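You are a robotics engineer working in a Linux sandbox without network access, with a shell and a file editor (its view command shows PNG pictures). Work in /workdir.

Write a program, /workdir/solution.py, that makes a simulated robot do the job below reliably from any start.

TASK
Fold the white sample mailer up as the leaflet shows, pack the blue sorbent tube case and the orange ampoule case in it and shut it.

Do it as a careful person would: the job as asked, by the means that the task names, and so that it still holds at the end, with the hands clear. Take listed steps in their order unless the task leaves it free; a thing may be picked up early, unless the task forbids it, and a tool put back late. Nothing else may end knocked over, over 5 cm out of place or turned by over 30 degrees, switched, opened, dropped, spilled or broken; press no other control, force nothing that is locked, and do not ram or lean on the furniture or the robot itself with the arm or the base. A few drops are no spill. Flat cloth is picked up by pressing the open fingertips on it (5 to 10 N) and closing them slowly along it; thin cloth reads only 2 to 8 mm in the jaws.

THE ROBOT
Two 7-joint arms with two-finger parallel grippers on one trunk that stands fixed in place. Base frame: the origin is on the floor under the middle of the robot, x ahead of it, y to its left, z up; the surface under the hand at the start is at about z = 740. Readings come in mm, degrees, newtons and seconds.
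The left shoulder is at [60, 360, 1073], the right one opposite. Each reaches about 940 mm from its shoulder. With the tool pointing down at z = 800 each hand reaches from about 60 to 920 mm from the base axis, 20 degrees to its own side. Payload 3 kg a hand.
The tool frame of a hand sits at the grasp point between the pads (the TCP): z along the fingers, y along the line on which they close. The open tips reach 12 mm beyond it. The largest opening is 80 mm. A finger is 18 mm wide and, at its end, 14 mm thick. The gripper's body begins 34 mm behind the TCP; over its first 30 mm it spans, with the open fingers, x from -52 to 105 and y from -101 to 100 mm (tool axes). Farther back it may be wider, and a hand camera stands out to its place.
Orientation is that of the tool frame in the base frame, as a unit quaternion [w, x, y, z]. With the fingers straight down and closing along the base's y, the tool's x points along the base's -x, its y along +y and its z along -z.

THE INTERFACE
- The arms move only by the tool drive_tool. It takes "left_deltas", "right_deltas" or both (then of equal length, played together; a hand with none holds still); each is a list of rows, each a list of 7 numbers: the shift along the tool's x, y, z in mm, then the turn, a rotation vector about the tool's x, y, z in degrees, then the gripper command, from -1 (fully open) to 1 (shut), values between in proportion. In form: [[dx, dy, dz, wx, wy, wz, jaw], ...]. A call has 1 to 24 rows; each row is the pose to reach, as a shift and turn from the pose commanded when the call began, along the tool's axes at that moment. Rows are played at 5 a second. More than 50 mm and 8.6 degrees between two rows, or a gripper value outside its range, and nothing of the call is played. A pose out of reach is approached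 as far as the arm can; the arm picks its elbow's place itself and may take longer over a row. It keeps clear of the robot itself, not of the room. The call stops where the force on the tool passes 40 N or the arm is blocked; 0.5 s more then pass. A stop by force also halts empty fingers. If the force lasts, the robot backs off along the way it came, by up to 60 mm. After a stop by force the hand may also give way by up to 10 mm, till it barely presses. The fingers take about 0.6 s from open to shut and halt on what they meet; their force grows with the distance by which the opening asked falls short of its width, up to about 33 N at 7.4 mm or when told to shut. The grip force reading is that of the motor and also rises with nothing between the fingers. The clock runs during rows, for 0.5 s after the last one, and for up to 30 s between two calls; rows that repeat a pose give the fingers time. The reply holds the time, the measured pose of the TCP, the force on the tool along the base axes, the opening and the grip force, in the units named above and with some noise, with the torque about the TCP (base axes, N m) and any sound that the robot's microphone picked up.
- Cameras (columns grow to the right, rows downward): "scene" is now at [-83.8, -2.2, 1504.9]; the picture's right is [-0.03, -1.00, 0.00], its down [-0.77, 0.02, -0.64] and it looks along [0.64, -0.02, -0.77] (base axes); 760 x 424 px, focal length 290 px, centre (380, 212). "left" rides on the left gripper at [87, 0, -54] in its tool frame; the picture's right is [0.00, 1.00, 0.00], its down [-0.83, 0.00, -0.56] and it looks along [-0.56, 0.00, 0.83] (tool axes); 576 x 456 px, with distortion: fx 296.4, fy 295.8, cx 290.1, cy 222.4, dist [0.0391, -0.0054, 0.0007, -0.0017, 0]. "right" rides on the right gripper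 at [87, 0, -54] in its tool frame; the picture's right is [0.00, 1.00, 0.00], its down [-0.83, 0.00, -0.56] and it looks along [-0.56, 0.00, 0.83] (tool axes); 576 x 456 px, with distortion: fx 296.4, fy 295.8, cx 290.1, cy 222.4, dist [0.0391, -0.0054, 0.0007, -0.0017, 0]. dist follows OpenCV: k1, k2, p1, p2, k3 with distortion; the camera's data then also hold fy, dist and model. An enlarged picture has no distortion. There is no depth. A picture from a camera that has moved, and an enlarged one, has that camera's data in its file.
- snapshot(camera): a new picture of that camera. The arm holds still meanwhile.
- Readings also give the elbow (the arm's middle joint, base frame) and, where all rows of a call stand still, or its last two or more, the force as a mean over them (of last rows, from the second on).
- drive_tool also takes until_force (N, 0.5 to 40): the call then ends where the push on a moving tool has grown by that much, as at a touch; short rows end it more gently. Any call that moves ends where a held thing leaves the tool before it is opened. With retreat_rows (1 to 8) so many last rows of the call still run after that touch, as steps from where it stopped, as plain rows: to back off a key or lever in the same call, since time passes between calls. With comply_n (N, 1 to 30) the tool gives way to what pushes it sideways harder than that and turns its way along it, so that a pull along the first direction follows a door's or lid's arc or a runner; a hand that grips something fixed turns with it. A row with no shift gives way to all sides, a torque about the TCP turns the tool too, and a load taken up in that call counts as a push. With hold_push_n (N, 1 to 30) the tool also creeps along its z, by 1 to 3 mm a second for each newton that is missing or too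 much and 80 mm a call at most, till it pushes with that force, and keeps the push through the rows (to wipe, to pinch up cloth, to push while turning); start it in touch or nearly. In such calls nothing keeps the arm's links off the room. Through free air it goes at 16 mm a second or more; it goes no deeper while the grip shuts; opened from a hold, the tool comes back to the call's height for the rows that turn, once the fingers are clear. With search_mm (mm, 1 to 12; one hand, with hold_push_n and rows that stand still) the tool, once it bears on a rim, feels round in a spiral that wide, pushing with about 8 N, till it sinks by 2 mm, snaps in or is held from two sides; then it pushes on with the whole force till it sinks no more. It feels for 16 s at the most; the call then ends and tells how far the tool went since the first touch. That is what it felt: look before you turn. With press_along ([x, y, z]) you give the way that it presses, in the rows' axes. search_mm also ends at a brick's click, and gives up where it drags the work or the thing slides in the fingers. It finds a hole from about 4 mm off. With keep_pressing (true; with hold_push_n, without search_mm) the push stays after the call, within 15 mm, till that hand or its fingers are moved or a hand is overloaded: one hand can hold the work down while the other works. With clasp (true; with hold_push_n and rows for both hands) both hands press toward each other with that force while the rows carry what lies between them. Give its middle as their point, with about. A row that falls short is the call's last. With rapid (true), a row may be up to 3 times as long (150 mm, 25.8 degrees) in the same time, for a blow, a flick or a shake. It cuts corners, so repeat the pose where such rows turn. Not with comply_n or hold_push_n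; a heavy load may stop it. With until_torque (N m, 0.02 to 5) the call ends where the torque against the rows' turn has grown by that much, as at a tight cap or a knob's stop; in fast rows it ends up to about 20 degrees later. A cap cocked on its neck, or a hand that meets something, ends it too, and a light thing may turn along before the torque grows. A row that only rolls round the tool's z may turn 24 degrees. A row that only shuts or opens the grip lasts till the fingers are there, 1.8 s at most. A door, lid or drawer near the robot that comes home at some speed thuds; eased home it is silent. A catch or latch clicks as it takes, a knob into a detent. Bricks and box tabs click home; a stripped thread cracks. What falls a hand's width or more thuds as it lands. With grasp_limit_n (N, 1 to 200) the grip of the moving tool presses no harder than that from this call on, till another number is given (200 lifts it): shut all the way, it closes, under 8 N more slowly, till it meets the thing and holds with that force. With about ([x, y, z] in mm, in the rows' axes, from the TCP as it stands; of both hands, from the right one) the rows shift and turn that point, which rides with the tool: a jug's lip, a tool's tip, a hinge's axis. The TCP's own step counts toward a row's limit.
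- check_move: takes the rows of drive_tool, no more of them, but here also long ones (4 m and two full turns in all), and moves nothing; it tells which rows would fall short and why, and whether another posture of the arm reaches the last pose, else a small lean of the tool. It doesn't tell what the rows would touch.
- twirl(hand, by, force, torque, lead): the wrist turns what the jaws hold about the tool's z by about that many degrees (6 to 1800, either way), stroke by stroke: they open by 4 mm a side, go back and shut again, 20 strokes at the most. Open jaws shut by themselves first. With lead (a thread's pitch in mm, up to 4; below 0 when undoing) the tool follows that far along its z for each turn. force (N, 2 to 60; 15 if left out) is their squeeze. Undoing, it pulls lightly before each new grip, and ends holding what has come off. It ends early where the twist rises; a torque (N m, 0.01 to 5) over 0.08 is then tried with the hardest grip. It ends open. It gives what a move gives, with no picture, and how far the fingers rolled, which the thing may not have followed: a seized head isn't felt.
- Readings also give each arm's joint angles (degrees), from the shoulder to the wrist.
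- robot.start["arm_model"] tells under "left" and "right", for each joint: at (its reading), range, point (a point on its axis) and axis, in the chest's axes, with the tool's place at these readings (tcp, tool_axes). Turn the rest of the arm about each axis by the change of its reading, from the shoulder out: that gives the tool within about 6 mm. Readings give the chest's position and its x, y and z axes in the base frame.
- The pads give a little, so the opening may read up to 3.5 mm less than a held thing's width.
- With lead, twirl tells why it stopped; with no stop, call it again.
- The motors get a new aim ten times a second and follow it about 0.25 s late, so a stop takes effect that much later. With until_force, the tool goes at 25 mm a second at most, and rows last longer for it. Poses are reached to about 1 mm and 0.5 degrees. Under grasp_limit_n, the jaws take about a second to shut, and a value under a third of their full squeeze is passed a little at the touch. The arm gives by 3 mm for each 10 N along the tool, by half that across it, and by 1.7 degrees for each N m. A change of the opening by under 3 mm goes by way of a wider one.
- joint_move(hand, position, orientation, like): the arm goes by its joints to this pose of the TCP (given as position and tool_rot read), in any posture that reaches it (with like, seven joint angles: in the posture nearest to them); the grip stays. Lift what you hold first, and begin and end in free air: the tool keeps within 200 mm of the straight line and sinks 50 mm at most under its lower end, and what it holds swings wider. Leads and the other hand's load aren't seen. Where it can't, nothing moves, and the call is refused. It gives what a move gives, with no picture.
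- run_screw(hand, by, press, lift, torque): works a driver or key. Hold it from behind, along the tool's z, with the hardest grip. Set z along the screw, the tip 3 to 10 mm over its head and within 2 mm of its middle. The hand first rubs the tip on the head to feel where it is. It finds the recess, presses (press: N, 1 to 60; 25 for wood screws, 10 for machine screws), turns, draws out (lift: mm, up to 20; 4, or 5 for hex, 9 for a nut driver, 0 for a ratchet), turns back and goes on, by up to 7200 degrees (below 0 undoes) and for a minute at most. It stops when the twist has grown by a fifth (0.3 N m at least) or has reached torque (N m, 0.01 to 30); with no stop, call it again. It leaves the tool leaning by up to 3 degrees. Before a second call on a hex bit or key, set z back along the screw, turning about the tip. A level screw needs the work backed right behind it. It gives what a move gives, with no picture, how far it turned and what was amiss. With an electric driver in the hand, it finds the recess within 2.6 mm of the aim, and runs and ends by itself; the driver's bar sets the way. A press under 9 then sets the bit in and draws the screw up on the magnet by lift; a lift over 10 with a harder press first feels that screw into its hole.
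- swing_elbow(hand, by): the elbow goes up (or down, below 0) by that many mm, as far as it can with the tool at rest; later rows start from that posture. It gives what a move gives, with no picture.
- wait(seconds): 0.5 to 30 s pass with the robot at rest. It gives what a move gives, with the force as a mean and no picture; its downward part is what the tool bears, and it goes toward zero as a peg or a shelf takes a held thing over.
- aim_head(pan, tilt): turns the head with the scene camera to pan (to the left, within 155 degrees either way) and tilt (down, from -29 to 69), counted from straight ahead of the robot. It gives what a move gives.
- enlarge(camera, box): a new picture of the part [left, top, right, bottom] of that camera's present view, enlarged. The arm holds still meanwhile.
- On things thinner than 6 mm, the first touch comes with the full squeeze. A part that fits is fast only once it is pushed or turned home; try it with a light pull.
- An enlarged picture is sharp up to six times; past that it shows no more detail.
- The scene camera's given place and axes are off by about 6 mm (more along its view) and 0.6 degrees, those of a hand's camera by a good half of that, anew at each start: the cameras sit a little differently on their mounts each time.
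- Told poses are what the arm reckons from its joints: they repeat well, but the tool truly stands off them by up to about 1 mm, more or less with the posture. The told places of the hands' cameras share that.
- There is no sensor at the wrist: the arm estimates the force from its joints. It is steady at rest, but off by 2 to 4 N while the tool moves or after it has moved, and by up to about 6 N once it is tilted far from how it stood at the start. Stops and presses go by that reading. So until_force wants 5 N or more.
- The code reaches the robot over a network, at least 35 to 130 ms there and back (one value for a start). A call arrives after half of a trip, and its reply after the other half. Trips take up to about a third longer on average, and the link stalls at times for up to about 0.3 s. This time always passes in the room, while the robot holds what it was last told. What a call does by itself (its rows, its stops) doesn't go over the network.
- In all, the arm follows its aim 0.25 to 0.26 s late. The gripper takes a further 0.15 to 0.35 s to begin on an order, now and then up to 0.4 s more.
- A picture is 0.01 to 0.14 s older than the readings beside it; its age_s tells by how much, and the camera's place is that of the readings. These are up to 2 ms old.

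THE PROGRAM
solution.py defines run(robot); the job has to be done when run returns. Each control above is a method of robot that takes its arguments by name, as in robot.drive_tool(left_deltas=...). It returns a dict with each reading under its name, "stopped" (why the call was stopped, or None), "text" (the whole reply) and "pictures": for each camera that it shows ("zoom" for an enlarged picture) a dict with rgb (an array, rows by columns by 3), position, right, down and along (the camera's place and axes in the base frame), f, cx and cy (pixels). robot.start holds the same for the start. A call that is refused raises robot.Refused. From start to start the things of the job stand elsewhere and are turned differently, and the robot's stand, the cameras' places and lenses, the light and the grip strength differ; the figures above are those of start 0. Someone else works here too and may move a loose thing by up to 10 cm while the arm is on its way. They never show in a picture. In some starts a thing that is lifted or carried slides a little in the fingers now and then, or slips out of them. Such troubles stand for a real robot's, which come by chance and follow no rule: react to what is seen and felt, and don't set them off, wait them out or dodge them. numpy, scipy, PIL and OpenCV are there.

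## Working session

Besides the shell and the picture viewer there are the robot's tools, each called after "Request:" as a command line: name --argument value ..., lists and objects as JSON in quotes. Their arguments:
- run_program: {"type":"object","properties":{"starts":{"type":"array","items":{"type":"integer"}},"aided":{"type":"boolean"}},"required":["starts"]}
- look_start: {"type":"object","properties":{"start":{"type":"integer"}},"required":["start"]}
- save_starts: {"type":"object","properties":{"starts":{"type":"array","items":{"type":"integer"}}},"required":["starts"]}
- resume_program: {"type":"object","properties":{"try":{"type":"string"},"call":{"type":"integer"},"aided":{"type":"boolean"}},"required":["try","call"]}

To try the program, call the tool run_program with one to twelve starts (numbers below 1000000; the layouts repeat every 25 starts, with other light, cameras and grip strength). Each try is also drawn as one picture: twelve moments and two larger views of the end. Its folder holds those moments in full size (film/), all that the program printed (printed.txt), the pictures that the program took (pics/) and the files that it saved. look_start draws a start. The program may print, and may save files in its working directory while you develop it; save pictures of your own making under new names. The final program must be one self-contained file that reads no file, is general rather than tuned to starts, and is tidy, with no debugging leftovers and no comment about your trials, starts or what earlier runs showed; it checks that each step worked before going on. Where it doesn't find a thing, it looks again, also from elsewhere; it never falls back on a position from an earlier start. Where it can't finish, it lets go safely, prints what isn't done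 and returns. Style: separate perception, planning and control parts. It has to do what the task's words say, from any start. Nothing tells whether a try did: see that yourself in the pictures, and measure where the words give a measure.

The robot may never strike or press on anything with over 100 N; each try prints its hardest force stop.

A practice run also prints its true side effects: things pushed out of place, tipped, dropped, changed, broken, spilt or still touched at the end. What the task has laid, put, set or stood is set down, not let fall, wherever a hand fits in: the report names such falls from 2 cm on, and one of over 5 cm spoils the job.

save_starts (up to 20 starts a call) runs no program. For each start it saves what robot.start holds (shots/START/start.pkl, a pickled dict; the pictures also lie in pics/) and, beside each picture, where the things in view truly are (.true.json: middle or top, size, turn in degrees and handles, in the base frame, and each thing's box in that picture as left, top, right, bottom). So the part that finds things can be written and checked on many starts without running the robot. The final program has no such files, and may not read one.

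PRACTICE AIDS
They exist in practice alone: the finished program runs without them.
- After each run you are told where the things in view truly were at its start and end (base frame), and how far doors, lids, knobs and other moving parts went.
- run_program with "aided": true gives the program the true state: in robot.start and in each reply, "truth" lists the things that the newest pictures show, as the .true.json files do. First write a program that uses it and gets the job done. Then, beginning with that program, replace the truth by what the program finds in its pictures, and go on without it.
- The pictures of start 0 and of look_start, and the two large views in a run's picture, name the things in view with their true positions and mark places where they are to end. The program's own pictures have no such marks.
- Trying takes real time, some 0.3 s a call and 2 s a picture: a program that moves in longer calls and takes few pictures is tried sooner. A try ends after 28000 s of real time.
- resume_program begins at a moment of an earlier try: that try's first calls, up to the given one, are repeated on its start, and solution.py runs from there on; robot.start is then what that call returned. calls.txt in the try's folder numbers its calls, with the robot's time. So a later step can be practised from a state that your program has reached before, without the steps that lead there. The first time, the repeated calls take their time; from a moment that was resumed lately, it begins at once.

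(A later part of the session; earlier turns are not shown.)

```bash
cd /workdir && cat src/a_base.py src/b_model.py src/f_steps.py src/c_hands.py
```

```text
import re
from contextlib import suppress
from functools import cached_property
from itertools import permutations

import numpy as np
import cv2
from scipy import ndimage
from scipy.optimize import least_squares
from scipy.spatial.transform import Rotation

HANDS = ('left', 'right')
SIDE = {'left': -1, 'right': 1}
X, Y, Z = np.eye(3)
DOWN = np.diag([-1.0, 1.0, -1.0])
TABLE, TRAY = 740.0, 744.0
CASES, CASE_HEIGHT = {'blue': (112.0, 46.0), 'orange': (90.0, 44.0)}, 16.0
SHOULDER = {'left': np.array([60.0, 360.0, 1073.0]), 'right': np.array([60.0, -360.0, 1073.0])}
HAND_LENGTH = 207.0
TIP = 8.9


class Trouble(Exception):
    """A step could not be done."""


class OutOfReach(Trouble):
    """An arm could not follow its way."""


def vec(*parts):
    return np.array(parts, float)


def sind(angle):
    return np.sin(np.radians(angle))


def cosd(angle):
    return np.cos(np.radians(angle))


def wrap(angle, middle=0.0):
    return (angle - middle + 180.0) % 360.0 - 180.0 + middle


def turn(axis, angle):
    return cv2.Rodrigues(np.asarray(axis, float) * np.radians(angle))[0]


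def unit(vectors):
    return vectors / np.linalg.norm(vectors, axis=-1, keepdims=True)


def other(hand):
    return 'left' if hand == 'right' else 'right'


def attitude(heading, lean=0.0, roll=0.0):
    """Fingers down, camera toward `heading`; lean tips the wrist toward the camera, roll toward +y."""
    return turn(Z, heading - 180.0) @ DOWN @ turn(Y, -lean) @ turn(X, roll)


def sided(hand, heading, lean=0.0, roll=0.0):
    """An attitude given for the right hand, mirrored for the left."""
    return attitude(heading, lean, roll) if hand == 'right' else attitude(180 - heading, lean, -roll)


class Frame:
    """A frame that lies on the table: origin (x, y, z), turned by yaw."""

    def __init__(self, x, y, yaw, z=TABLE):
        self.o, self.yaw, self.R = vec(x, y, z), float(yaw), turn(Z, yaw)

    def world(self, p):
        return self.o + np.asarray(p, float) @ self.R.T

    def local(self, p):
        return (np.asarray(p, float) - self.o) @ self.R

    def moved(self, u=0.0, v=0.0, z=0.0, yaw=0.0):
        o = self.world((u, v, z))
        return Frame(o[0], o[1], self.yaw + yaw, o[2])

    def toward(self, goal, part):
        o = self.o + (goal.o - self.o) * part
        return Frame(o[0], o[1], self.yaw + wrap(goal.yaw - self.yaw) * part, o[2])

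    def place(self):
        return vec(*self.o[:2], self.yaw)

    def pose(self, point, R, gap, spot=(0.0, 0.0, 12.0)):
        """The pose that brings `spot` of the tool to `point`, with attitude R in this frame."""
        R = self.R @ R
        return Pose(self.world(point) - R @ np.asarray(spot, float), R, gap)


class Pose:
    """Where a hand is: TCP, orientation and finger gap."""

    def __init__(self, p, R, gap):
        self.p, self.R, self.gap = np.asarray(p, float), R, float(gap)

    def shifted(self, by):
        return Pose(self.p + by, self.R, self.gap)

    def raised_to(self, height):
        return self.shifted(Z * max(0.0, height - self.p[2]))

    def backed(self, distance):
        return self.shifted(-distance * self.R[:, 2])

    def swung(self, pivot, axis, angle):
        R = turn(axis, angle)
        return Pose(pivot + R @ (self.p - pivot), R @ self.R, self.gap)

    def opened(self, gap):
        return Pose(self.p, self.R, gap)

    def points(self):
        """Corners of the fingers, the gripper's body, its camera and the wrist."""
        half = self.gap / 2
        corners = [(9, half, 12), (9, half + 14, 12), (10, half + 26, -20), (20, 0, -34), (20, 50, -34), (20, 102, -34),
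                   (20, 102, -145), (35, 35, -160)]
        points = [(x * i, y * k, z) for x, y, z in corners for i in (-1, 1) for k in (-1, 1)]
        points += [(x, y, z) for x, z in ((-52, -44), (-52, -83), (112, -49), (112, -82)) for y in (-16, 16)]
        return self.p + np.array(points) @ self.R.T


# ---------------------------------------------------------------- the mailer
# Its frame: origin under the middle of the floor panel, u along the front wall, v toward the lid.

CARD = 2.8


def oblong(u0, u1, v0, v1):
    return [(u0, v0), (u1, v0), (u1, v1), (u0, v1)]


def cut_pattern():
    """For each panel: the panel it hangs on, a point of its crease, the way it points and its outline."""
    ear = [(90, 110.5), (115, 109), (139.5, 95), (139.5, 61), (135.5, 57), (90, 57)]
    wing = [(82.3, 115), (100, 122), (118, 137), (132, 159), (132, 193), (82.3, 210)]
    inner = [(159.2, -51.7), (216, -48.5), (216, 48.5), (159.2, 51.7)]
    tuck = [(77.5, 217.7), (77.5, 250), (71, 263), (56, 269.5)]
    panels = {'floor': (None, (0, 0), (1, 0), oblong(-93.2, 93.2, -54, 54)),
              'front': ('floor', (0, -54), (0, -1), oblong(-90, 90, -112.5, -54)),
              'back': ('floor', (0, 54), (0, 1), oblong(-90, 90, 54, 113)),
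              'lid': ('back', (0, 113), (0, 1), oblong(-82.3, 82.3, 113, 217.7)),
              'tuck': ('lid', (0, 217.7), (0, 1), tuck + [(-u, v) for u, v in tuck[::-1]])}
    for hand, side in SIDE.items():
        for name, parent, u, outline, way in (
                ('front ear', 'front', 90, ear, -1), ('back ear', 'back', 90, ear, 1), ('wing', 'lid', 82.3, wing, 1),
                ('outer', 'floor', 93.2, oblong(93.2, 152.3, -55.5, 55.5), 1),
                ('top', f'{hand} outer', 152.3, oblong(152.3, 159.2, -51.7, 51.7), 1),
                ('inner', f'{hand} top', 159.2, inner, 1)):
            panels[f'{hand} {name}'] = (parent, (side * u, 0), (side, 0), np.array(outline) * (side, way))
    return panels


PANELS = cut_pattern()


def level(colour):
    """The height at which a case lies in the box: each is laid on the one before."""
    return CARD + CASE_HEIGHT * list(CASES).index(colour)


class Shape:
    """The mailer with some of its creases bent; angles in degrees, by the panels' names."""

    def __init__(self, angles=None):
        self.angles = dict(angles or {})
        self.corners, self.normal, placed, rims = {}, {}, {None: (np.eye(3), np.zeros(3))}, []
        for name, (parent, crease, way, outline) in PANELS.items():
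            (R, t), crease = placed[parent], vec(*crease, CARD / 2)
            bend = turn(np.cross(vec(*way, 0), Z), self.angles.get(name, 0.0))
            R, t = placed[name] = R @ bend, t + R @ (crease - bend @ crease)
            flat = np.c_[outline, np.full(len(outline), CARD / 2)]
            self.corners[name], self.normal[name] = flat @ R.T + t, R[:, 2]
            for a, b in zip(flat, np.roll(flat, -1, 0)):
                count, along = int(np.linalg.norm(b - a) / 5.0) + 1, unit(b - a)
                outward = np.cross(along, Z) * np.sign(np.cross(along, Z) @ (a - flat.mean(0)))
                rims += [(R @ (a + (b - a) * (k + 0.5) / count) + t, R @ outward, R[:, 2]) for k in range(count)]
        self.rim, self.rim_outward, self.rim_normal = np.array(rims).transpose(1, 0, 2)

    def bent(self, angles):
        return Shape({**self.angles, **angles})

    @cached_property
    def steady(self):
        """Which points of the rim keep their place when the springy creases give a little."""
        locked = ('outer', 'top', 'inner', 'front')
        sprung = self.bent({name: angle + 6 for name, angle in self.angles.items() if not name.endswith(locked)})
        return np.linalg.norm(sprung.rim - self.rim, axis=1) < 1.0


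# ---------------------------------------------------------------- the job

class Step:
    """A piece of the work: its moves, the creases it leaves bent, and the place that suits the arms best.

    most_slant bounds the mailer's yaw, counted from the left arm's line of reach: beyond it that wrist turns over."""

    def __init__(self, name, act, result, station, grips, shift_cost=SHIFT_COST, case=None, most_slant=180.0):
        self.name, self.act, self.result, self.grips, self.shift_cost = name, act, result, grips, shift_cost
        self.station, self.case, self.most_slant = vec(*station), case, most_slant
        self.before = self.after = None


def list_steps():
    sideways, facing, nearer = (620, -160, -197), (600, -200, -90), (590, -130, -90)
    slots = [SlotGrip(hand, side, way) for hand in HANDS[::-1] for side in (-1, 1) for way in (-1, 1)]
    front, flank = [FrontGrip(hand, -30.0, 0.0) for hand in HANDS], [FlankGrip()]
    steps = [Step('front wall', raise_front, {'front': 83}, sideways, slots),
             Step('back wall', raise_back, {'back': 81}, sideways, front, 5.0)]
    for hand in HANDS:
        steps += [Step(f'{hand} ears', held(fold_ears, hand), {f'{hand} front ear': 88, f'{hand} back ear': 88}, facing, front)]
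    for hand in HANDS[::-1]:
        walls = {'front': FRONT, 'back': 85, **{f'{hand} {part}': 90 for part in ('outer', 'top', 'inner')}}
        steps += [Step(f'{hand} side wall', held(fold_side, hand), walls, facing, front, most_slant=-32.0)]
    steps += [Step('left wing', held(fold_wing, 'left'), {'left wing': 99}, facing, flank),
              Step('right wing', flank_held(fold_wing), {'right wing': 99}, facing, flank),
              Step('tuck flap', flank_held(fold_tuck), {'lid': -64, 'tuck': 65}, facing, flank),
              *[Step(f'{colour} case', stow, {}, nearer, flank, case=colour) for colour in CASES],
              Step('lid', shut_lid, {'back': 87, 'lid': 94, 'tuck': 85}, nearer, flank, 10.0)]
    shape = Shape()
    for step in steps:
        step.before, step.after = shape, shape.bent(step.result)
        shape = step.after
    return steps


# ---------------------------------------------------------------- control: the arms

REST = {'left': Pose((430, 330, 1040), DOWN, 80), 'right': Pose((430, -480, 1040), DOWN, 80)}
ELBOW_UP = [0, -25, 0, 150, 0, 55, 0]


def between(start, end, step, swing):
    """Rows on the straight way from one pose to another."""
    spin = Rotation.from_matrix(start.R.T @ end.R).as_rotvec()
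    count = int(max(1, np.ceil(np.linalg.norm(end.p - start.p) / step),
                    np.ceil(np.degrees(np.linalg.norm(spin)) / swing)))
    return [Pose(start.p + (end.p - start.p) * k / count,
                 start.R @ Rotation.from_rotvec(spin * k / count).as_matrix(), end.gap)
            for k in range(1, count + 1)]


def wrist_angles(hand, pose):
    """Heading, lean and roll, with the heading counted within the range of the wrist."""
    heading, lean, roll = Rotation.from_matrix(pose.R @ DOWN).as_euler('ZYX', degrees=True)
    reach = pose.p - HAND_LENGTH * pose.R[:, 2] - SHOULDER[hand]
    middle = 180.0 + np.degrees(np.arctan2(reach[1], reach[0])) + 45.0 * SIDE[hand]
    return vec(wrap(heading + 180.0, middle), -lean, -roll)


def route(hand, start, goal, height):
    """Up to `height`, across and down to `goal`, turning the way that the wrist allows."""
    high, over = start.raised_to(height), goal.raised_to(height)
    first, last = wrist_angles(hand, high), wrist_angles(hand, over)
    knots = [(high.p, first), (over.p, last)]
    if np.linalg.norm(over.p - high.p) > 200:
        knots[1:1] = [(high.p + (over.p - high.p) * part, (first + (last - first) * spin) * X)
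                      for part, spin in ((0.2, 0.1), (0.8, 0.9))]
    across = []
    for (p0, a0), (p1, a1) in zip(knots, knots[1:]):
        count = int(max(1, np.ceil(np.linalg.norm(p1 - p0) / 45.0), np.ceil(np.linalg.norm(a1 - a0) / 7.5)))
        across += [Pose(p0 + (p1 - p0) * k / count, attitude(*(a0 + (a1 - a0) * k / count)), goal.gap)
                   for k in range(1, count + 1)]
    return [high, *across, goal]


class Hands:
    """Drives the arms through lists of poses and keeps track of what was commanded."""

    def __init__(self, robot):
        self.robot, self.reply, self.clicks = robot, robot.start, 0
        self.at = {hand: self.measured(hand) for hand in HANDS}

    def measured(self, hand):
        w, x, y, z = self.reply[hand + '_tool_rot']
        return Pose(self.reply[hand + '_position'], Rotation.from_quat([x, y, z, w]).as_matrix(),
                    min(80.0, self.reply[hand + '_finger_gap']))

    def lag(self, hand):
        """How far something holds the hand back from where it was sent."""
        return self.at[hand].p - self.measured(hand).p

    def _note(self, reply):
        self.reply = reply
        self.clicks += sum(line.count('click') for line in reply['text'].splitlines() if 'heard' in line)

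    def _trust_reading(self, hand):
        self.at[hand] = self.measured(hand).opened(self.at[hand].gap)

    def _play(self, hand, rows, **options):
        """One call of drive_tool; returns why it ended early, if it did."""
        start = self.at[hand]
        deltas = [[float(value) for value in (*(start.R.T @ (row.p - start.p)),
                                              *Rotation.from_matrix(start.R.T @ row.R).as_rotvec(degrees=True),
                                              np.clip(1.0 - row.gap / 40.0, -1.0, 1.0))] for row in rows]
        self._note(self.robot.drive_tool(**{hand + '_deltas': deltas}, **options))
        self.at[hand] = rows[-1]
        why = self.reply['stopped'] or ''.join(re.findall('out of reach.*', self.reply['text']))
        for each in HANDS:
            if why and (each == hand or 'passed its limit' in why):
                self._trust_reading(each)
        return why

    def _rows(self, hand, poses, step, swing):
        return [row for start, end in zip([self.at[hand], *poses], poses) for row in between(start, end, step, swing)]

    def move(self, hand, *poses, step=45.0, swing=8.0, carrying=False, **options):
        """Goes on after a row that falls a little short, and after card that was not being carried leaves the fingers."""
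        rows = self._rows(hand, poses, step, swing)
        while rows:
            part, rows = rows[:24], rows[24:]
            why = self._play(hand, part, **options)
            if why:
                short = re.search(r'short by ([\d.]+) mm and ([\d.]+) degrees', why)
                slight = short and float(short[1]) < 10 and float(short[2]) < 6
                if not (slight or ('held thing left' in why and not carrying)):
                    raise (OutOfReach if short else Trouble)(f'the {hand} arm was stopped ({why[:90]})')
                rows = self._rows(hand, part[int(re.search(r'row (\d+)', why)[1]):] + rows, 49.0, 8.5)

    def lower(self, hand, pose, slack=0.0):
        """A descent that should touch nothing, unless within `slack` of its end."""
        try:
            self.move(hand, pose, step=15, until_force=14)
        except Trouble:
            if np.linalg.norm(self.at[hand].p - pose.p) > slack:
                raise

    def press(self, hand, pose):
        self.move(hand, pose, step=2)

    def lift(self, hand, height):
        self.move(hand, self.at[hand].shifted(Z * height), step=min(15, height / 3))

    def grip(self, hand, gap):
        self.move(hand, *[self.at[hand].opened(gap)] * 4)

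    def holds(self, hand, least, most):
        return least < self.measured(hand).gap < most

    def expect(self, hand, least, most, what):
        if not self.holds(hand, least, most):
            raise Trouble(f'{what} is not in the fingers')

    def expect_click(self, before):
        if self.clicks == before:
            raise Trouble('the tabs did not click home')

    def wait(self, seconds):
        self._note(self.robot.wait(seconds=seconds))

    def travel(self, hand, goal, height, carrying=False):
        """Ends in free air, where a lag shows that the command has been lost track of."""
        self.move(hand, *route(hand, self.at[hand], goal, height), carrying=carrying)
        if np.linalg.norm(self.lag(hand)) > 2.0:
            self.wait(0.5)
        if np.linalg.norm(self.lag(hand)) > 2.0:
            self._trust_reading(hand)
            self.move(hand, goal, carrying=carrying)

    def _highest_first(self):
        return sorted(HANDS, key=lambda hand: -self.at[hand].p[2])

    def _go_home(self, hand):
        if np.linalg.norm(self.at[hand].p - REST[hand].p) > 5:
            self.travel(hand, REST[hand], 1010)

    def _unwind(self, hand):
        """Brings the arm, by its joints, to its usual posture at rest."""
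        with suppress(self.robot.Refused):
            self._note(self.robot.joint_move(hand=hand, position=REST[hand].p.tolist(), orientation=[0, 0, 1, 0],
                                             like=ELBOW_UP))
            self.at[hand] = REST[hand].opened(self.at[hand].gap)
        self.travel(hand, REST[hand], 1010)

    def rest(self):
        for hand in self._highest_first():
            try:
                self._go_home(hand)
                _, _, elbow, _, forearm, _, _ = np.abs(self.reply[hand + '_joint angles'])
                if elbow < 12 and forearm < 90:
                    continue
            except OutOfReach:
                if self.at[hand].p[2] < 860:
                    raise
            self._unwind(hand)

    def withdraw(self):
        """Lets go of the card and takes both hands away, each on the first way that is free."""
        for hand in self._highest_first():
            if self.at[hand].p[2] < 1000:
                with suppress(Trouble):
                    self.grip(hand, max(30.0, self.at[hand].gap))
                    self.move(hand, self.at[hand].backed(30), step=8)
        for _ in range(3):
            for hand in self._highest_first():
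                with suppress(Trouble):
                    self._go_home(hand)
        self.rest()
```

```bash
cd /workdir && cat src/d_moves.py
```

```text
# ---------------------------------------------------------------- control: holding and shifting the mailer

FRONT, BACK = 88.0, 87.0


class SlotGrip:
    """Two fingertips spread in the floor's slots, to slide the flat blank."""

    def __init__(self, hand, side, way):
        self.hand, self.side, self.way = hand, side, way

    def pose(self, box, height=0.0, gap=54.0):
        return box.pose((self.side * 86.75 + self.way * 0.3, 0, height), attitude(90 - 90 * self.way, -40), gap,
                        (-TIP, 0, 12))

    def take(self, hands, box, look):
        hands.travel(self.hand, self.pose(box, 60, 43), 900)
        look()
        hands.lower(self.hand, self.pose(box, 12, 43))
        hands.press(self.hand, self.pose(box, -2, 43))
        hands.grip(self.hand, 54)

    def shift(self, hands, frames):
        hands.move(self.hand, *[self.pose(frame) for frame in frames])

    def release(self, hands):
        hands.grip(self.hand, 43)
        hands.lift(self.hand, 12)


class WallGrip:
    """Fingers shut on a standing wall."""

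    def take(self, hands, box, look):
        hands.travel(self.hand, self.pose(box, 60).opened(38), 990)
        look()
        hands.lower(self.hand, self.pose(box).opened(38))
        hands.grip(self.hand, 0)
        hands.expect(self.hand, *self.thickness, 'the wall')

    def hold(self, hands, box, look):
        self.take(hands, box, look)
        hands.move(self.hand, self.pose(box, -2))
        look()

    def shift(self, hands, frames):
        hands.move(self.hand, *[self.pose(frame, 1) for frame in frames], self.pose(frames[-1]), carrying=True)

    def release(self, hands):
        hands.move(self.hand, hands.at[self.hand].shifted(Z * 1.5))
        hands.grip(self.hand, 30)
        hands.lift(self.hand, 60)


class FrontGrip(WallGrip):
    thickness = (1.0, 6.0)

    def __init__(self, hand, u=60.0, lean=27.0):
        self.hand, self.u, self.lean = hand, u, lean

    def pose(self, box, height=0.0):
        point = (SIDE[self.hand] * self.u, -54 - 33 * cosd(FRONT), CARD / 2 + 33 * sind(FRONT) + height)
        return box.pose(point, turn(X, 90 - FRONT) @ sided(self.hand, 0, self.lean), 0)


class FlankGrip(WallGrip):
    hand, thickness = 'left', (6.0, 12.0)

    def pose(self, box, height=0.0):
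        return box.pose((-89.8, -32, 42 + height), attitude(270, 25), 0)


def shift_mailer(hands, box, look, grip, goal):
    grip.take(hands, box, look)
    count = int(max(abs(wrap(goal.yaw - box.yaw)) / 4, np.linalg.norm(goal.o - box.o) / 10)) + 1
    grip.shift(hands, [box.toward(goal, k / count) for k in range(count + 1)])
    grip.release(hands)


# ---------------------------------------------------------------- control: front and back wall

def press_pose(box, u, v, height, heading, lean, gap=80.0):
    """Open fingers on a flat panel."""
    return box.pose((u, v, height), attitude(heading, lean), gap, (TIP, 0, 12))


def press_floor(hands, hand, box, look, way, lean):
    """Holds the blank down, leaning toward the back (way = 1) or the front (-1)."""
    def at(height):
        return press_pose(box, 0, way * 10, height, way * 90, lean)
    hands.travel(hand, at(60), 900)
    look()
    hands.lower(hand, at(12))
    hands.press(hand, at(-6.5))
    look()


def edge_pose(box, length, u, angle, inset, thick, depth, lean, roll=0.0, twist=0.0):
    """A fingertip at the free edge of a flap that hinges at v = -54 and is raised by `angle`."""
    reach, under = length - inset, CARD / 2 - thick
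    point = (u, -54 - reach * cosd(angle) - under * sind(angle), CARD / 2 + reach * sind(angle) - under * cosd(angle))
    pose = box.pose(point, attitude(-90, lean, roll) @ turn(Z, twist), 40, (-TIP, -u, 12 - depth))
    return Pose(pose.p, pose.R @ turn(Z, 180), 40) if length > 100 else pose


def walk_under(hands, hand, box, length):
    """One finger feels for the edge and rubs it up; the other steps under it and leans in.

    Returns the frame as felt. An edge that is not met has been raised before."""
    seen, push = box, 3.0 if length < 100 else 2.2

    def at(u, rise, depth, lean, roll, twist):
        return edge_pose(box, length, u, rise * 58.5 / length, push, min(rise / 7, 2), depth, lean, roll, twist)
    start = edge_pose(box, length, 34, 0, -8, 0, 0, 0, 0, -3)
    hands.travel(hand, start.shifted(Z * 12), 900)
    hands.move(hand, start, step=4)
    for _ in range(5):
        hands.move(hand, at(34, 0, 0, 0, 0, -3), step=2)
        missing = 2.6 - hands.lag(hand) @ box.R[:, 1]
        if not abs(missing) > 0.4:
            break
        box = box.moved(v=missing)
    else:
        box = seen
    hands.move(hand, *[at(34, rise, 0, 0, 0.85 * rise, -3) for rise in (1, 3, 5, 7)])
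    hands.move(hand, at(34, 7, 0, 0, 6, -1.5), at(34, 7, 0, 0, 6, 0))
    hands.move(hand, at(-34, 7, 7.1, 0, 6, 1.5), at(-34, 7, 7.1, 0, 6, 3))
    hands.move(hand, *[at(-34, rise, 7.1, lean, roll, twist)
                       for rise, lean, roll, twist in ((8, 3, 3, 3), (10, 8, 0, 3), (13, 14, 0, 1.5), (16, 20, 0, 0))],
               swing=2)
    return box


def raise_front(hands, box, look):
    def under(*angles):
        return [edge_pose(box, 58.5, -34, angle, 2, 2, 7.1, 20) for angle in angles]

    def behind(*angles):
        return [edge_pose(box, 58.5, 0, angle, 8, 0, 0, 20) for angle in angles]
    press_floor(hands, 'right', box.moved(u=40), look, 1, 22)
    box = walk_under(hands, 'left', box, 58.5)
    hands.move('left', *under(*range(20, 61, 5)), *behind(*range(70, 106, 5), 90, 75),
               edge_pose(box, 58.5, 0, 45, -8, 0, 8, 20))
    hands.lift('right', 15)
    hands.move('right', press_pose(box, 0, 95, 12, 90, 15))
    hands.press('right', press_pose(box, 0, 95, -4, 90, 15))
    hands.move('left', *under(50, 60), *behind(*range(70, 146, 5)))
    hands.wait(8)
    hands.move('left', *behind(*range(135, 74, -10)), behind(70)[0].shifted(box.R @ vec(0, -15, 30)))
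    hands.lift('right', 15)


def lid_push_pose(box, angle, reach=198.0):
    """The fingertips behind the back wall and lid, which are raised together by `angle`."""
    point = (0, 54 + reach * cosd(angle) + CARD / 2 * sind(angle), CARD / 2 * (1 - cosd(angle)) + reach * sind(angle))
    return box.pose(point, attitude(-90, -np.clip(105 - angle, 28, 58)), 40, (TIP, 0, 12))


def raise_back(hands, box, look):
    def push(angles, reach=lambda angle: 198.0):
        return [lid_push_pose(box, angle, reach(angle)) for angle in angles]
    press_floor(hands, 'left', box, look, -1, 15)
    behind = walk_under(hands, 'right', box.moved(yaw=180), 215.5)
    box = behind.moved(yaw=-180)
    hands.move('right', *[edge_pose(behind, 215.5, -34, angle, 1, 1, 7.1, lean)
                          for angle, lean in zip(np.linspace(4.7, 10, 16), np.linspace(22.4, 58, 16))])
    hands.move('right', edge_pose(behind, 215.5, -34, 10, 1, 1, 22, 58), step=4)
    hands.move('right', *push(range(11, 36, 3), lambda angle: np.interp(angle, (10, 35), (195, 198))))
    hands.move('right', *push(range(39, 80, 4)), *push(range(71, 22, -8)))
    hands.lift('left', 15)
    hands.travel('left', press_pose(box, 178, 0, 12, 0, 20, 60), 880)
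    hands.press('left', press_pose(box, 178, 0, -6, 0, 20, 60))
    hands.move('right', *push(range(29, 112, 4)))
    hands.move('right', *push(range(114, 131, 4)),
               *[lid_push_pose(box, 130 + (198 - reach) / 20, reach) for reach in range(190, 69, -10)])
    hands.move('right', *push(range(138, 153, 2), lambda angle: 70.0))
    hands.wait(20)
    hands.move('right', *push(range(150, 104, -5), lambda angle: 70 + (152 - angle) * 2.7), *push(range(100, 74, -5)))
    hands.lift('left', 15)


# ---------------------------------------------------------------- control: ears and side walls

def touch_pose(box, point, normal, R, gap=0.0, finger=0):
    """The foremost corner of the shut tips, or of one finger, at `point` of a panel with this normal."""
    half, into = vec(TIP, 7.0 if finger else 14.0, 0), -normal @ R
    spot = half * np.tanh(3 * into)
    spot += into * (np.abs(into) @ half - into @ spot) + vec(0, finger * (gap / 2 + 7), 12)
    return box.pose(point + normal * CARD / 2, R, gap, spot)


def stand_off(hands, hand, box):
    """Up out of the box and out to the side, where the hand can turn clear of the lid."""
    here = hands.at[hand]
    u, v, height = box.local(here.p)
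    hands.move(hand, *[Pose(box.world(point), here.R, here.gap)
                       for point in ((u, min(v, 0), max(height, 100)), (SIDE[hand] * 200, -20, 140))])


def held(work, hand):
    """The step in which `hand` does some work while the other holds the front wall."""
    def step(hands, box, look):
        grip = FrontGrip(other(hand))
        grip.hold(hands, box, look)
        work(hands, hand, box)
        stand_off(hands, hand, box)
        grip.release(hands)
    return step


def ear_pose(box, hand, wall, stand, angle, R, height, gap=0.0, reach=35.0):
    """The tips on the outside of an ear of the front (wall = -1) or back (1) wall."""
    side, tilt = SIDE[hand], turn(X, wall * (stand - 90))
    point = vec(side * 90, wall * 54, CARD / 2) + tilt @ vec(side * reach * cosd(angle), -wall * reach * sind(angle), height)
    return touch_pose(box, point, tilt @ vec(side * sind(angle), wall * cosd(angle), 0), R, gap, side if gap else 0)


def fold_front_ear(hands, hand, box):
    def arc(angles):
        return [ear_pose(box, hand, -1, FRONT, angle, sided(hand, 270, 0, -15), 30) for angle in angles]
    hands.travel(hand, arc([-25])[0], 900)
    hands.move(hand, *arc(range(-10, 151, 10)))
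    hands.wait(8)
    hands.move(hand, *arc(range(135, 74, -15)), arc([75])[0].shifted(Z * 50))


def fold_back_ear(hands, hand, box):
    """A first stroke from the side brings the ear out from under the wing, a second from above creases it."""
    def beside(angles):
        return [ear_pose(box, hand, 1, 88, a, sided(hand, 180, -54, np.interp(a, (-20, 40), (-10, 0))), 33,
                         np.interp(a, (-10, 50), (80, 32)), np.interp(a, (-45, -10), (42, 35))) for a in angles]

    def above(angles):
        return [ear_pose(box, hand, 1, 85, a, sided(hand, np.interp(a, (80, 120), (268, 260)),
                                                    np.interp(a, (30, 100), (32, 18)),
                                                    np.interp(a, (80, 150), (-8, -1))), 36) for a in angles]
    out, forward = box.R @ vec(SIDE[hand], 0, 0), box.R @ vec(0, -50, 50)
    first = beside([-45])[0]
    hands.travel(hand, first.shifted(45 * out + 10 * Z), 880)
    hands.move(hand, first, step=15)
    hands.move(hand, *beside(range(-30, 91, 10)), *beside(range(75, 29, -15)))
    hands.move(hand, hands.at[hand].shifted(60 * out + 10 * Z))
    stand_off(hands, hand, box)
    first = above([28])[0]
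    hands.travel(hand, first.shifted(60 * out + forward), 880)
    hands.move(hand, first.shifted(forward), first.shifted(Z * 35), first, step=15)
    hands.move(hand, *above(range(40, 151, 10)))
    hands.wait(8)
    hands.move(hand, *above(range(135, 74, -15)), above([75])[0].shifted(box.R @ vec(0, -25, 45)))


def feel_ear(hands, hand, box, wall):
    """Makes sure, by a pinch, that an ear stands folded in."""
    pose = box.pose((SIDE[hand] * 90, wall * 22, 36), sided(hand, 270, 25 if wall > 0 else 0), 50)
    hands.move(hand, pose.backed(45))
    hands.lower(hand, pose)
    hands.grip(hand, 0)
    hands.expect(hand, 1.0, 5.0, 'the ear')
    hands.grip(hand, 30)
    hands.move(hand, hands.at[hand].backed(45))


def fold_ears(hands, hand, box):
    fold_front_ear(hands, hand, box)
    feel_ear(hands, hand, box, -1)
    stand_off(hands, hand, box)
    fold_back_ear(hands, hand, box)
    feel_ear(hands, hand, box, 1)


def true_back_wall(hands, hand, box):
    """Presses the back ear down, which pulls the back wall upright."""
    def on_ear(stand, above=0.0):
        point = vec(SIDE[hand] * 91, 54, CARD / 2) + turn(X, stand - 90) @ vec(0, -38, 47.5 + above)
        return box.pose(point, sided(hand, 270, 20), 0, (0, 0, 12))
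    clear = on_ear(90, 12).shifted(box.R @ vec(0, -20, 40))
    hands.travel(hand, clear.shifted(box.R @ vec(SIDE[hand] * 80, -20, 0)), 880)
    hands.move(hand, clear, on_ear(82, 25), on_ear(82, 4), step=15)
    hands.move(hand, *[on_ear(stand) for stand in (84, 87, 90, 92, 92)])
    hands.move(hand, on_ear(90, 4), on_ear(90, 12), clear, step=10)
    stand_off(hands, hand, box)


def raise_side(hands, hand, box):
    """The holding hand tips the box, so that the other can get under the side flap and stand it up."""
    def under(angle, R):
        point = vec(side * (93.2 + 105 * cosd(angle)), 0, CARD / 2 + 105 * sind(angle))
        return touch_pose(box, point, vec(side * sind(angle), 0, -cosd(angle)), R)
    side, holder, beside = SIDE[hand], other(hand), sided(hand, 180, -48)
    level = hands.at[holder]
    tipped = (level.shifted(Z * 2).swung(box.world((0, 54, 0)), box.R[:, 0], -4)
              .swung(box.world((-side * 219, 0, 0)), box.R[:, 1], -side * 8))
    hands.travel(hand, box.pose((side * 245, 0, 40), beside, 0), 900)
    hands.move(holder, tipped, step=10, swing=3)
    hands.move(hand, box.pose((side * 225, 0, 29), beside, 0), box.pose((side * 202, 0, 27), beside, 0), step=15)
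    hands.move(holder, level, step=10, swing=3)
    hands.move(hand, *[under(angle, beside) for angle in range(20, 63, 6)],
               *[under(62, beside @ turn(Z, -side * spin)) for spin in range(6, 91, 7)])
    hands.move(hand, *[under(angle, sided(hand, 270, 0, np.interp(angle, (62, 90), (-48, -35))))
                       for angle in range(66, 91, 6)])


def roll_side_in(hands, hand, box):
    """Rolls the inner wall over the ears, squeezes it home and presses its tabs into the slots."""
    def over(angle, gap, reach):
        normal = vec(side * cosd(angle), 0, sind(angle))
        point = vec(side * (89.8 - reach * sind(angle)), 0, 58 + reach * cosd(angle)) + 3.45 * normal
        return touch_pose(box, point, normal, sided(hand, 270, 0, np.interp(angle, (0, 90), (-35, -15))), gap, side)

    def astride(gap, height, outer=None, roll=0.0):
        """Centred on the finished wall, or with the outer pad at u = `outer`."""
        return box.pose((side * (90.0 if outer is None else outer - gap / 2), 0, height), sided(hand, 270, 0, roll), gap)
    side = SIDE[hand]
    hands.move(hand, *[over(angle, 0, 45 - angle / 18) for angle in range(10, 51, 10)])
    hands.move(hand, *[over(50, gap, 42) for gap in (10, 20, 30, 40, 44, 44)])
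    hands.move(hand, *[over(angle, 44, 40) for angle in range(60, 91, 10)])
    hands.move(hand, astride(44, 40, 98, -10), astride(44, 22, 96.5), step=5, swing=3)
    hands.move(hand, *[astride(gap, 19, 95.5) for gap in (36, 28, 20, 20)])
    clicks = hands.clicks
    for squeeze in (7, 0, 5, 8, 0, 3):
        hands.move(hand, *[astride(gap, 19) for gap in (14, 14, squeeze, squeeze, squeeze)])
        hands.move(hand, *[astride(squeeze, height) for height in (16, 13, 10, 8, 8)])
        hands.move(hand, *[astride(14, height) for height in (8, 8, 8, 12, 16, 12, 8, 8)])
        if hands.clicks > clicks:
            break
    hands.move(hand, *[astride(30, height) for height in (16, 12, 8, 8, 14, 22)])
    hands.lift(hand, 60)
    hands.expect_click(clicks)


def fold_side(hands, hand, box):
    true_back_wall(hands, hand, box)
    raise_side(hands, hand, box)
    roll_side_in(hands, hand, box)


# ---------------------------------------------------------------- control: the lid

LID = 104.7


def fold_wing(hands, hand, box):
    side, tilt = SIDE[hand], turn(X, BACK - 90)
    R, out = tilt @ sided(hand, 0, 70), box.R @ vec(side, 0, 0)

    def behind(angle):
        point = vec(side * 82.3, 54, CARD / 2) + tilt @ vec(side * 36 * cosd(angle), -36 * sind(angle), 112)
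        return touch_pose(box, point, tilt @ vec(side * sind(angle), cosd(angle), 0), R, 60, side)

    def astride(gap):
        return box.pose(vec(side * 58, 54, CARD / 2) + tilt @ vec(0, -CARD / 2, 112), R, gap)
    hands.travel(hand, behind(-25).shifted(50 * out), 900)
    hands.move(hand, behind(-25), *[behind(angle) for angle in range(-10, 131, 10)], step=20)
    hands.move(hand, astride(50), astride(30))
    hands.grip(hand, 4)
    hands.expect(hand, 4.8, 9.0, 'the wing')
    hands.wait(1)
    hands.grip(hand, 60)
    hands.move(hand, hands.at[hand].shifted(100 * out), step=15)


def lid_point(slope, reach, above=0.0):
    """A point on the lid, which stands at `slope` (0 lies open behind the box, 180 is shut)."""
    return vec(0, 54 + 59 * cosd(BACK) + reach * cosd(slope) + above * sind(slope),
               CARD / 2 + 59 * sind(BACK) + reach * sind(slope) - above * cosd(slope))


def fold_tuck(hands, hand, box):
    """Holds the tuck flap upright and swings the lid back under it, which creases the flap and opens the box."""
    def at(slope, bend, gap=0.0):
        point = lid_point(slope, LID) + vec(35, 43 * cosd(slope + bend), 43 * sind(slope + bend))
        return box.pose(point, turn(X, slope + bend - 90) @ sided(hand, 0, 5), gap)
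    hands.travel(hand, at(BACK, 0, 70).shifted(Z * 40), 1020)
    hands.lower(hand, at(BACK, 0, 70))
    hands.grip(hand, 0)
    hands.expect(hand, 1.0, 5.0, 'the tuck flap')
    hands.move(hand, *[at(slope, BACK - slope) for slope in range(82, -23, -4)])
    hands.wait(15)
    hands.move(hand, *[at(slope, bend) for slope, bend in zip(np.linspace(-22, 20, 10), np.linspace(108, 68, 10))])
    hands.grip(hand, 40)
    hands.lift(hand, 60)


def flank_held(work):
    """The step in which the right hand does some work while the left holds its side wall."""
    def step(hands, box, look):
        grip = FlankGrip()
        grip.hold(hands, box, look)
        work(hands, 'right', box)
        grip.release(hands)
    return step


def shut_lid(hands, box, look):
    def hooked(slope, reach=85.0, u=62.0, lean=None, front=None):
        """The rear fingertip on the back of the lid; the other finger wide open, or at v = `front`."""
        point = lid_point(slope, reach, CARD / 2) + vec(u, 0, 0)
        lean = np.interp(slope, (40, 96, 100), (85, 10, 0)) if lean is None else lean
        gap = 80.0 if front is None else point[1] - front
        return box.pose(point, turn(X, min(slope - 90, 0)) @ attitude(0, lean), gap, (0, -gap / 2, 12))

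    def on(slope, reach, front=None):
        return hooked(slope, reach, 15, 0, front)

    def on_flank(depth):
        pose = box.pose((-94.6, 0, 61.9), sided('left', 0, 40), 64, (1, 0, 12))
        return pose.shifted(box.R @ vec(sind(20), 0, -cosd(20)) * depth)
    hands.travel('left', on_flank(-40), 900)
    look()
    hands.lower('left', on_flank(-10))
    hands.press('left', on_flank(7))
    look()
    hands.travel('right', hooked(90, u=140, lean=40), 930)
    hands.move('right', *[hooked(slope, u=125, lean=np.interp(slope, (40, 90), (85, 40))) for slope in range(84, 11, -6)])
    hands.move('right', hooked(12), step=15)
    hands.move('right', *[hooked(slope) for slope in range(16, 97, 4)])
    hands.move('right', *[hooked(slope, np.interp(slope, (96, 120, 140, 148), (85, 80, 70, 66)),
                                 np.interp(slope, (100, 132), (62, 15))) for slope in range(100, 149, 4)])
    hands.move('right', *[on(148, reach, front) for reach, front in zip(np.linspace(66, 55, 9), np.linspace(-80, -39, 9))],
               *[on(148, 55, -39)] * 2)
    hands.move('right', *[on(slope, 55, np.interp(slope, (148, 155, 164), (-39, -42, -46))) for slope in range(150, 165, 2)])
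    hands.move('right', *[on(164, 55, front) for front in (-56, -66, -76, -76)], *[on(slope, 55) for slope in range(166, 177, 2)])
    hands.lift('right', 20)
    hands.move('right', on(165, 88), *[on(slope, 90) for slope in (169, 173, 176, 179, 182, 182)], step=10)
    hands.wait(15)
    hands.lift('right', 30)
    hands.move('left', on_flank(-40), step=8)


# ---------------------------------------------------------------- control: the cases

def slide_case(hands, pose, way):
    """Slides a case by the shut fingertips on its top."""
    hands.travel('left', pose.shifted(Z * 30), 880)
    hands.lower('left', pose.shifted(Z * 5))
    hands.press('left', pose.shifted(Z * -3))
    hands.move('left', pose.shifted(way - Z * 3), step=4)
    hands.lift('left', 30)


def pick_up(hands, pose, width):
    hands.move('left', pose.shifted(Z * 25), step=15)
    hands.lower('left', pose, slack=6)
    hands.grip('left', 0)
    hands.expect('left', width - 6, width + 4, 'the case')
    hands.lift('left', 30)


def set_down(hands, pose, width):
    """A case that has slid in the fingers may touch down a little early."""
    hands.lower('left', pose.opened(0), slack=15)
    hands.grip('left', width + 8)
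    hands.lift('left', 70)


def stow(hands, box, look, colour='blue', roll=0.0):
    """Carries a case over the side wall and lays it in the box, rolled so that the hand clears the lid."""
    def at(u, height):
        return box.pose((u, 4, height), attitude(180, 0, roll), 0)
    roll, width = min(roll, -7.0), CASES[colour][1]
    hands.travel('left', at(-200, 42), 785, carrying=True)
    look()
    hands.expect('left', width - 6, width + 4, 'the case')
    hands.move('left', at(-170, 82), at(-10, 82), at(0, 52), step=33, carrying=True)
    set_down(hands, at(0, max(18 - 0.7 * roll, level(colour) + 8)), width)
```

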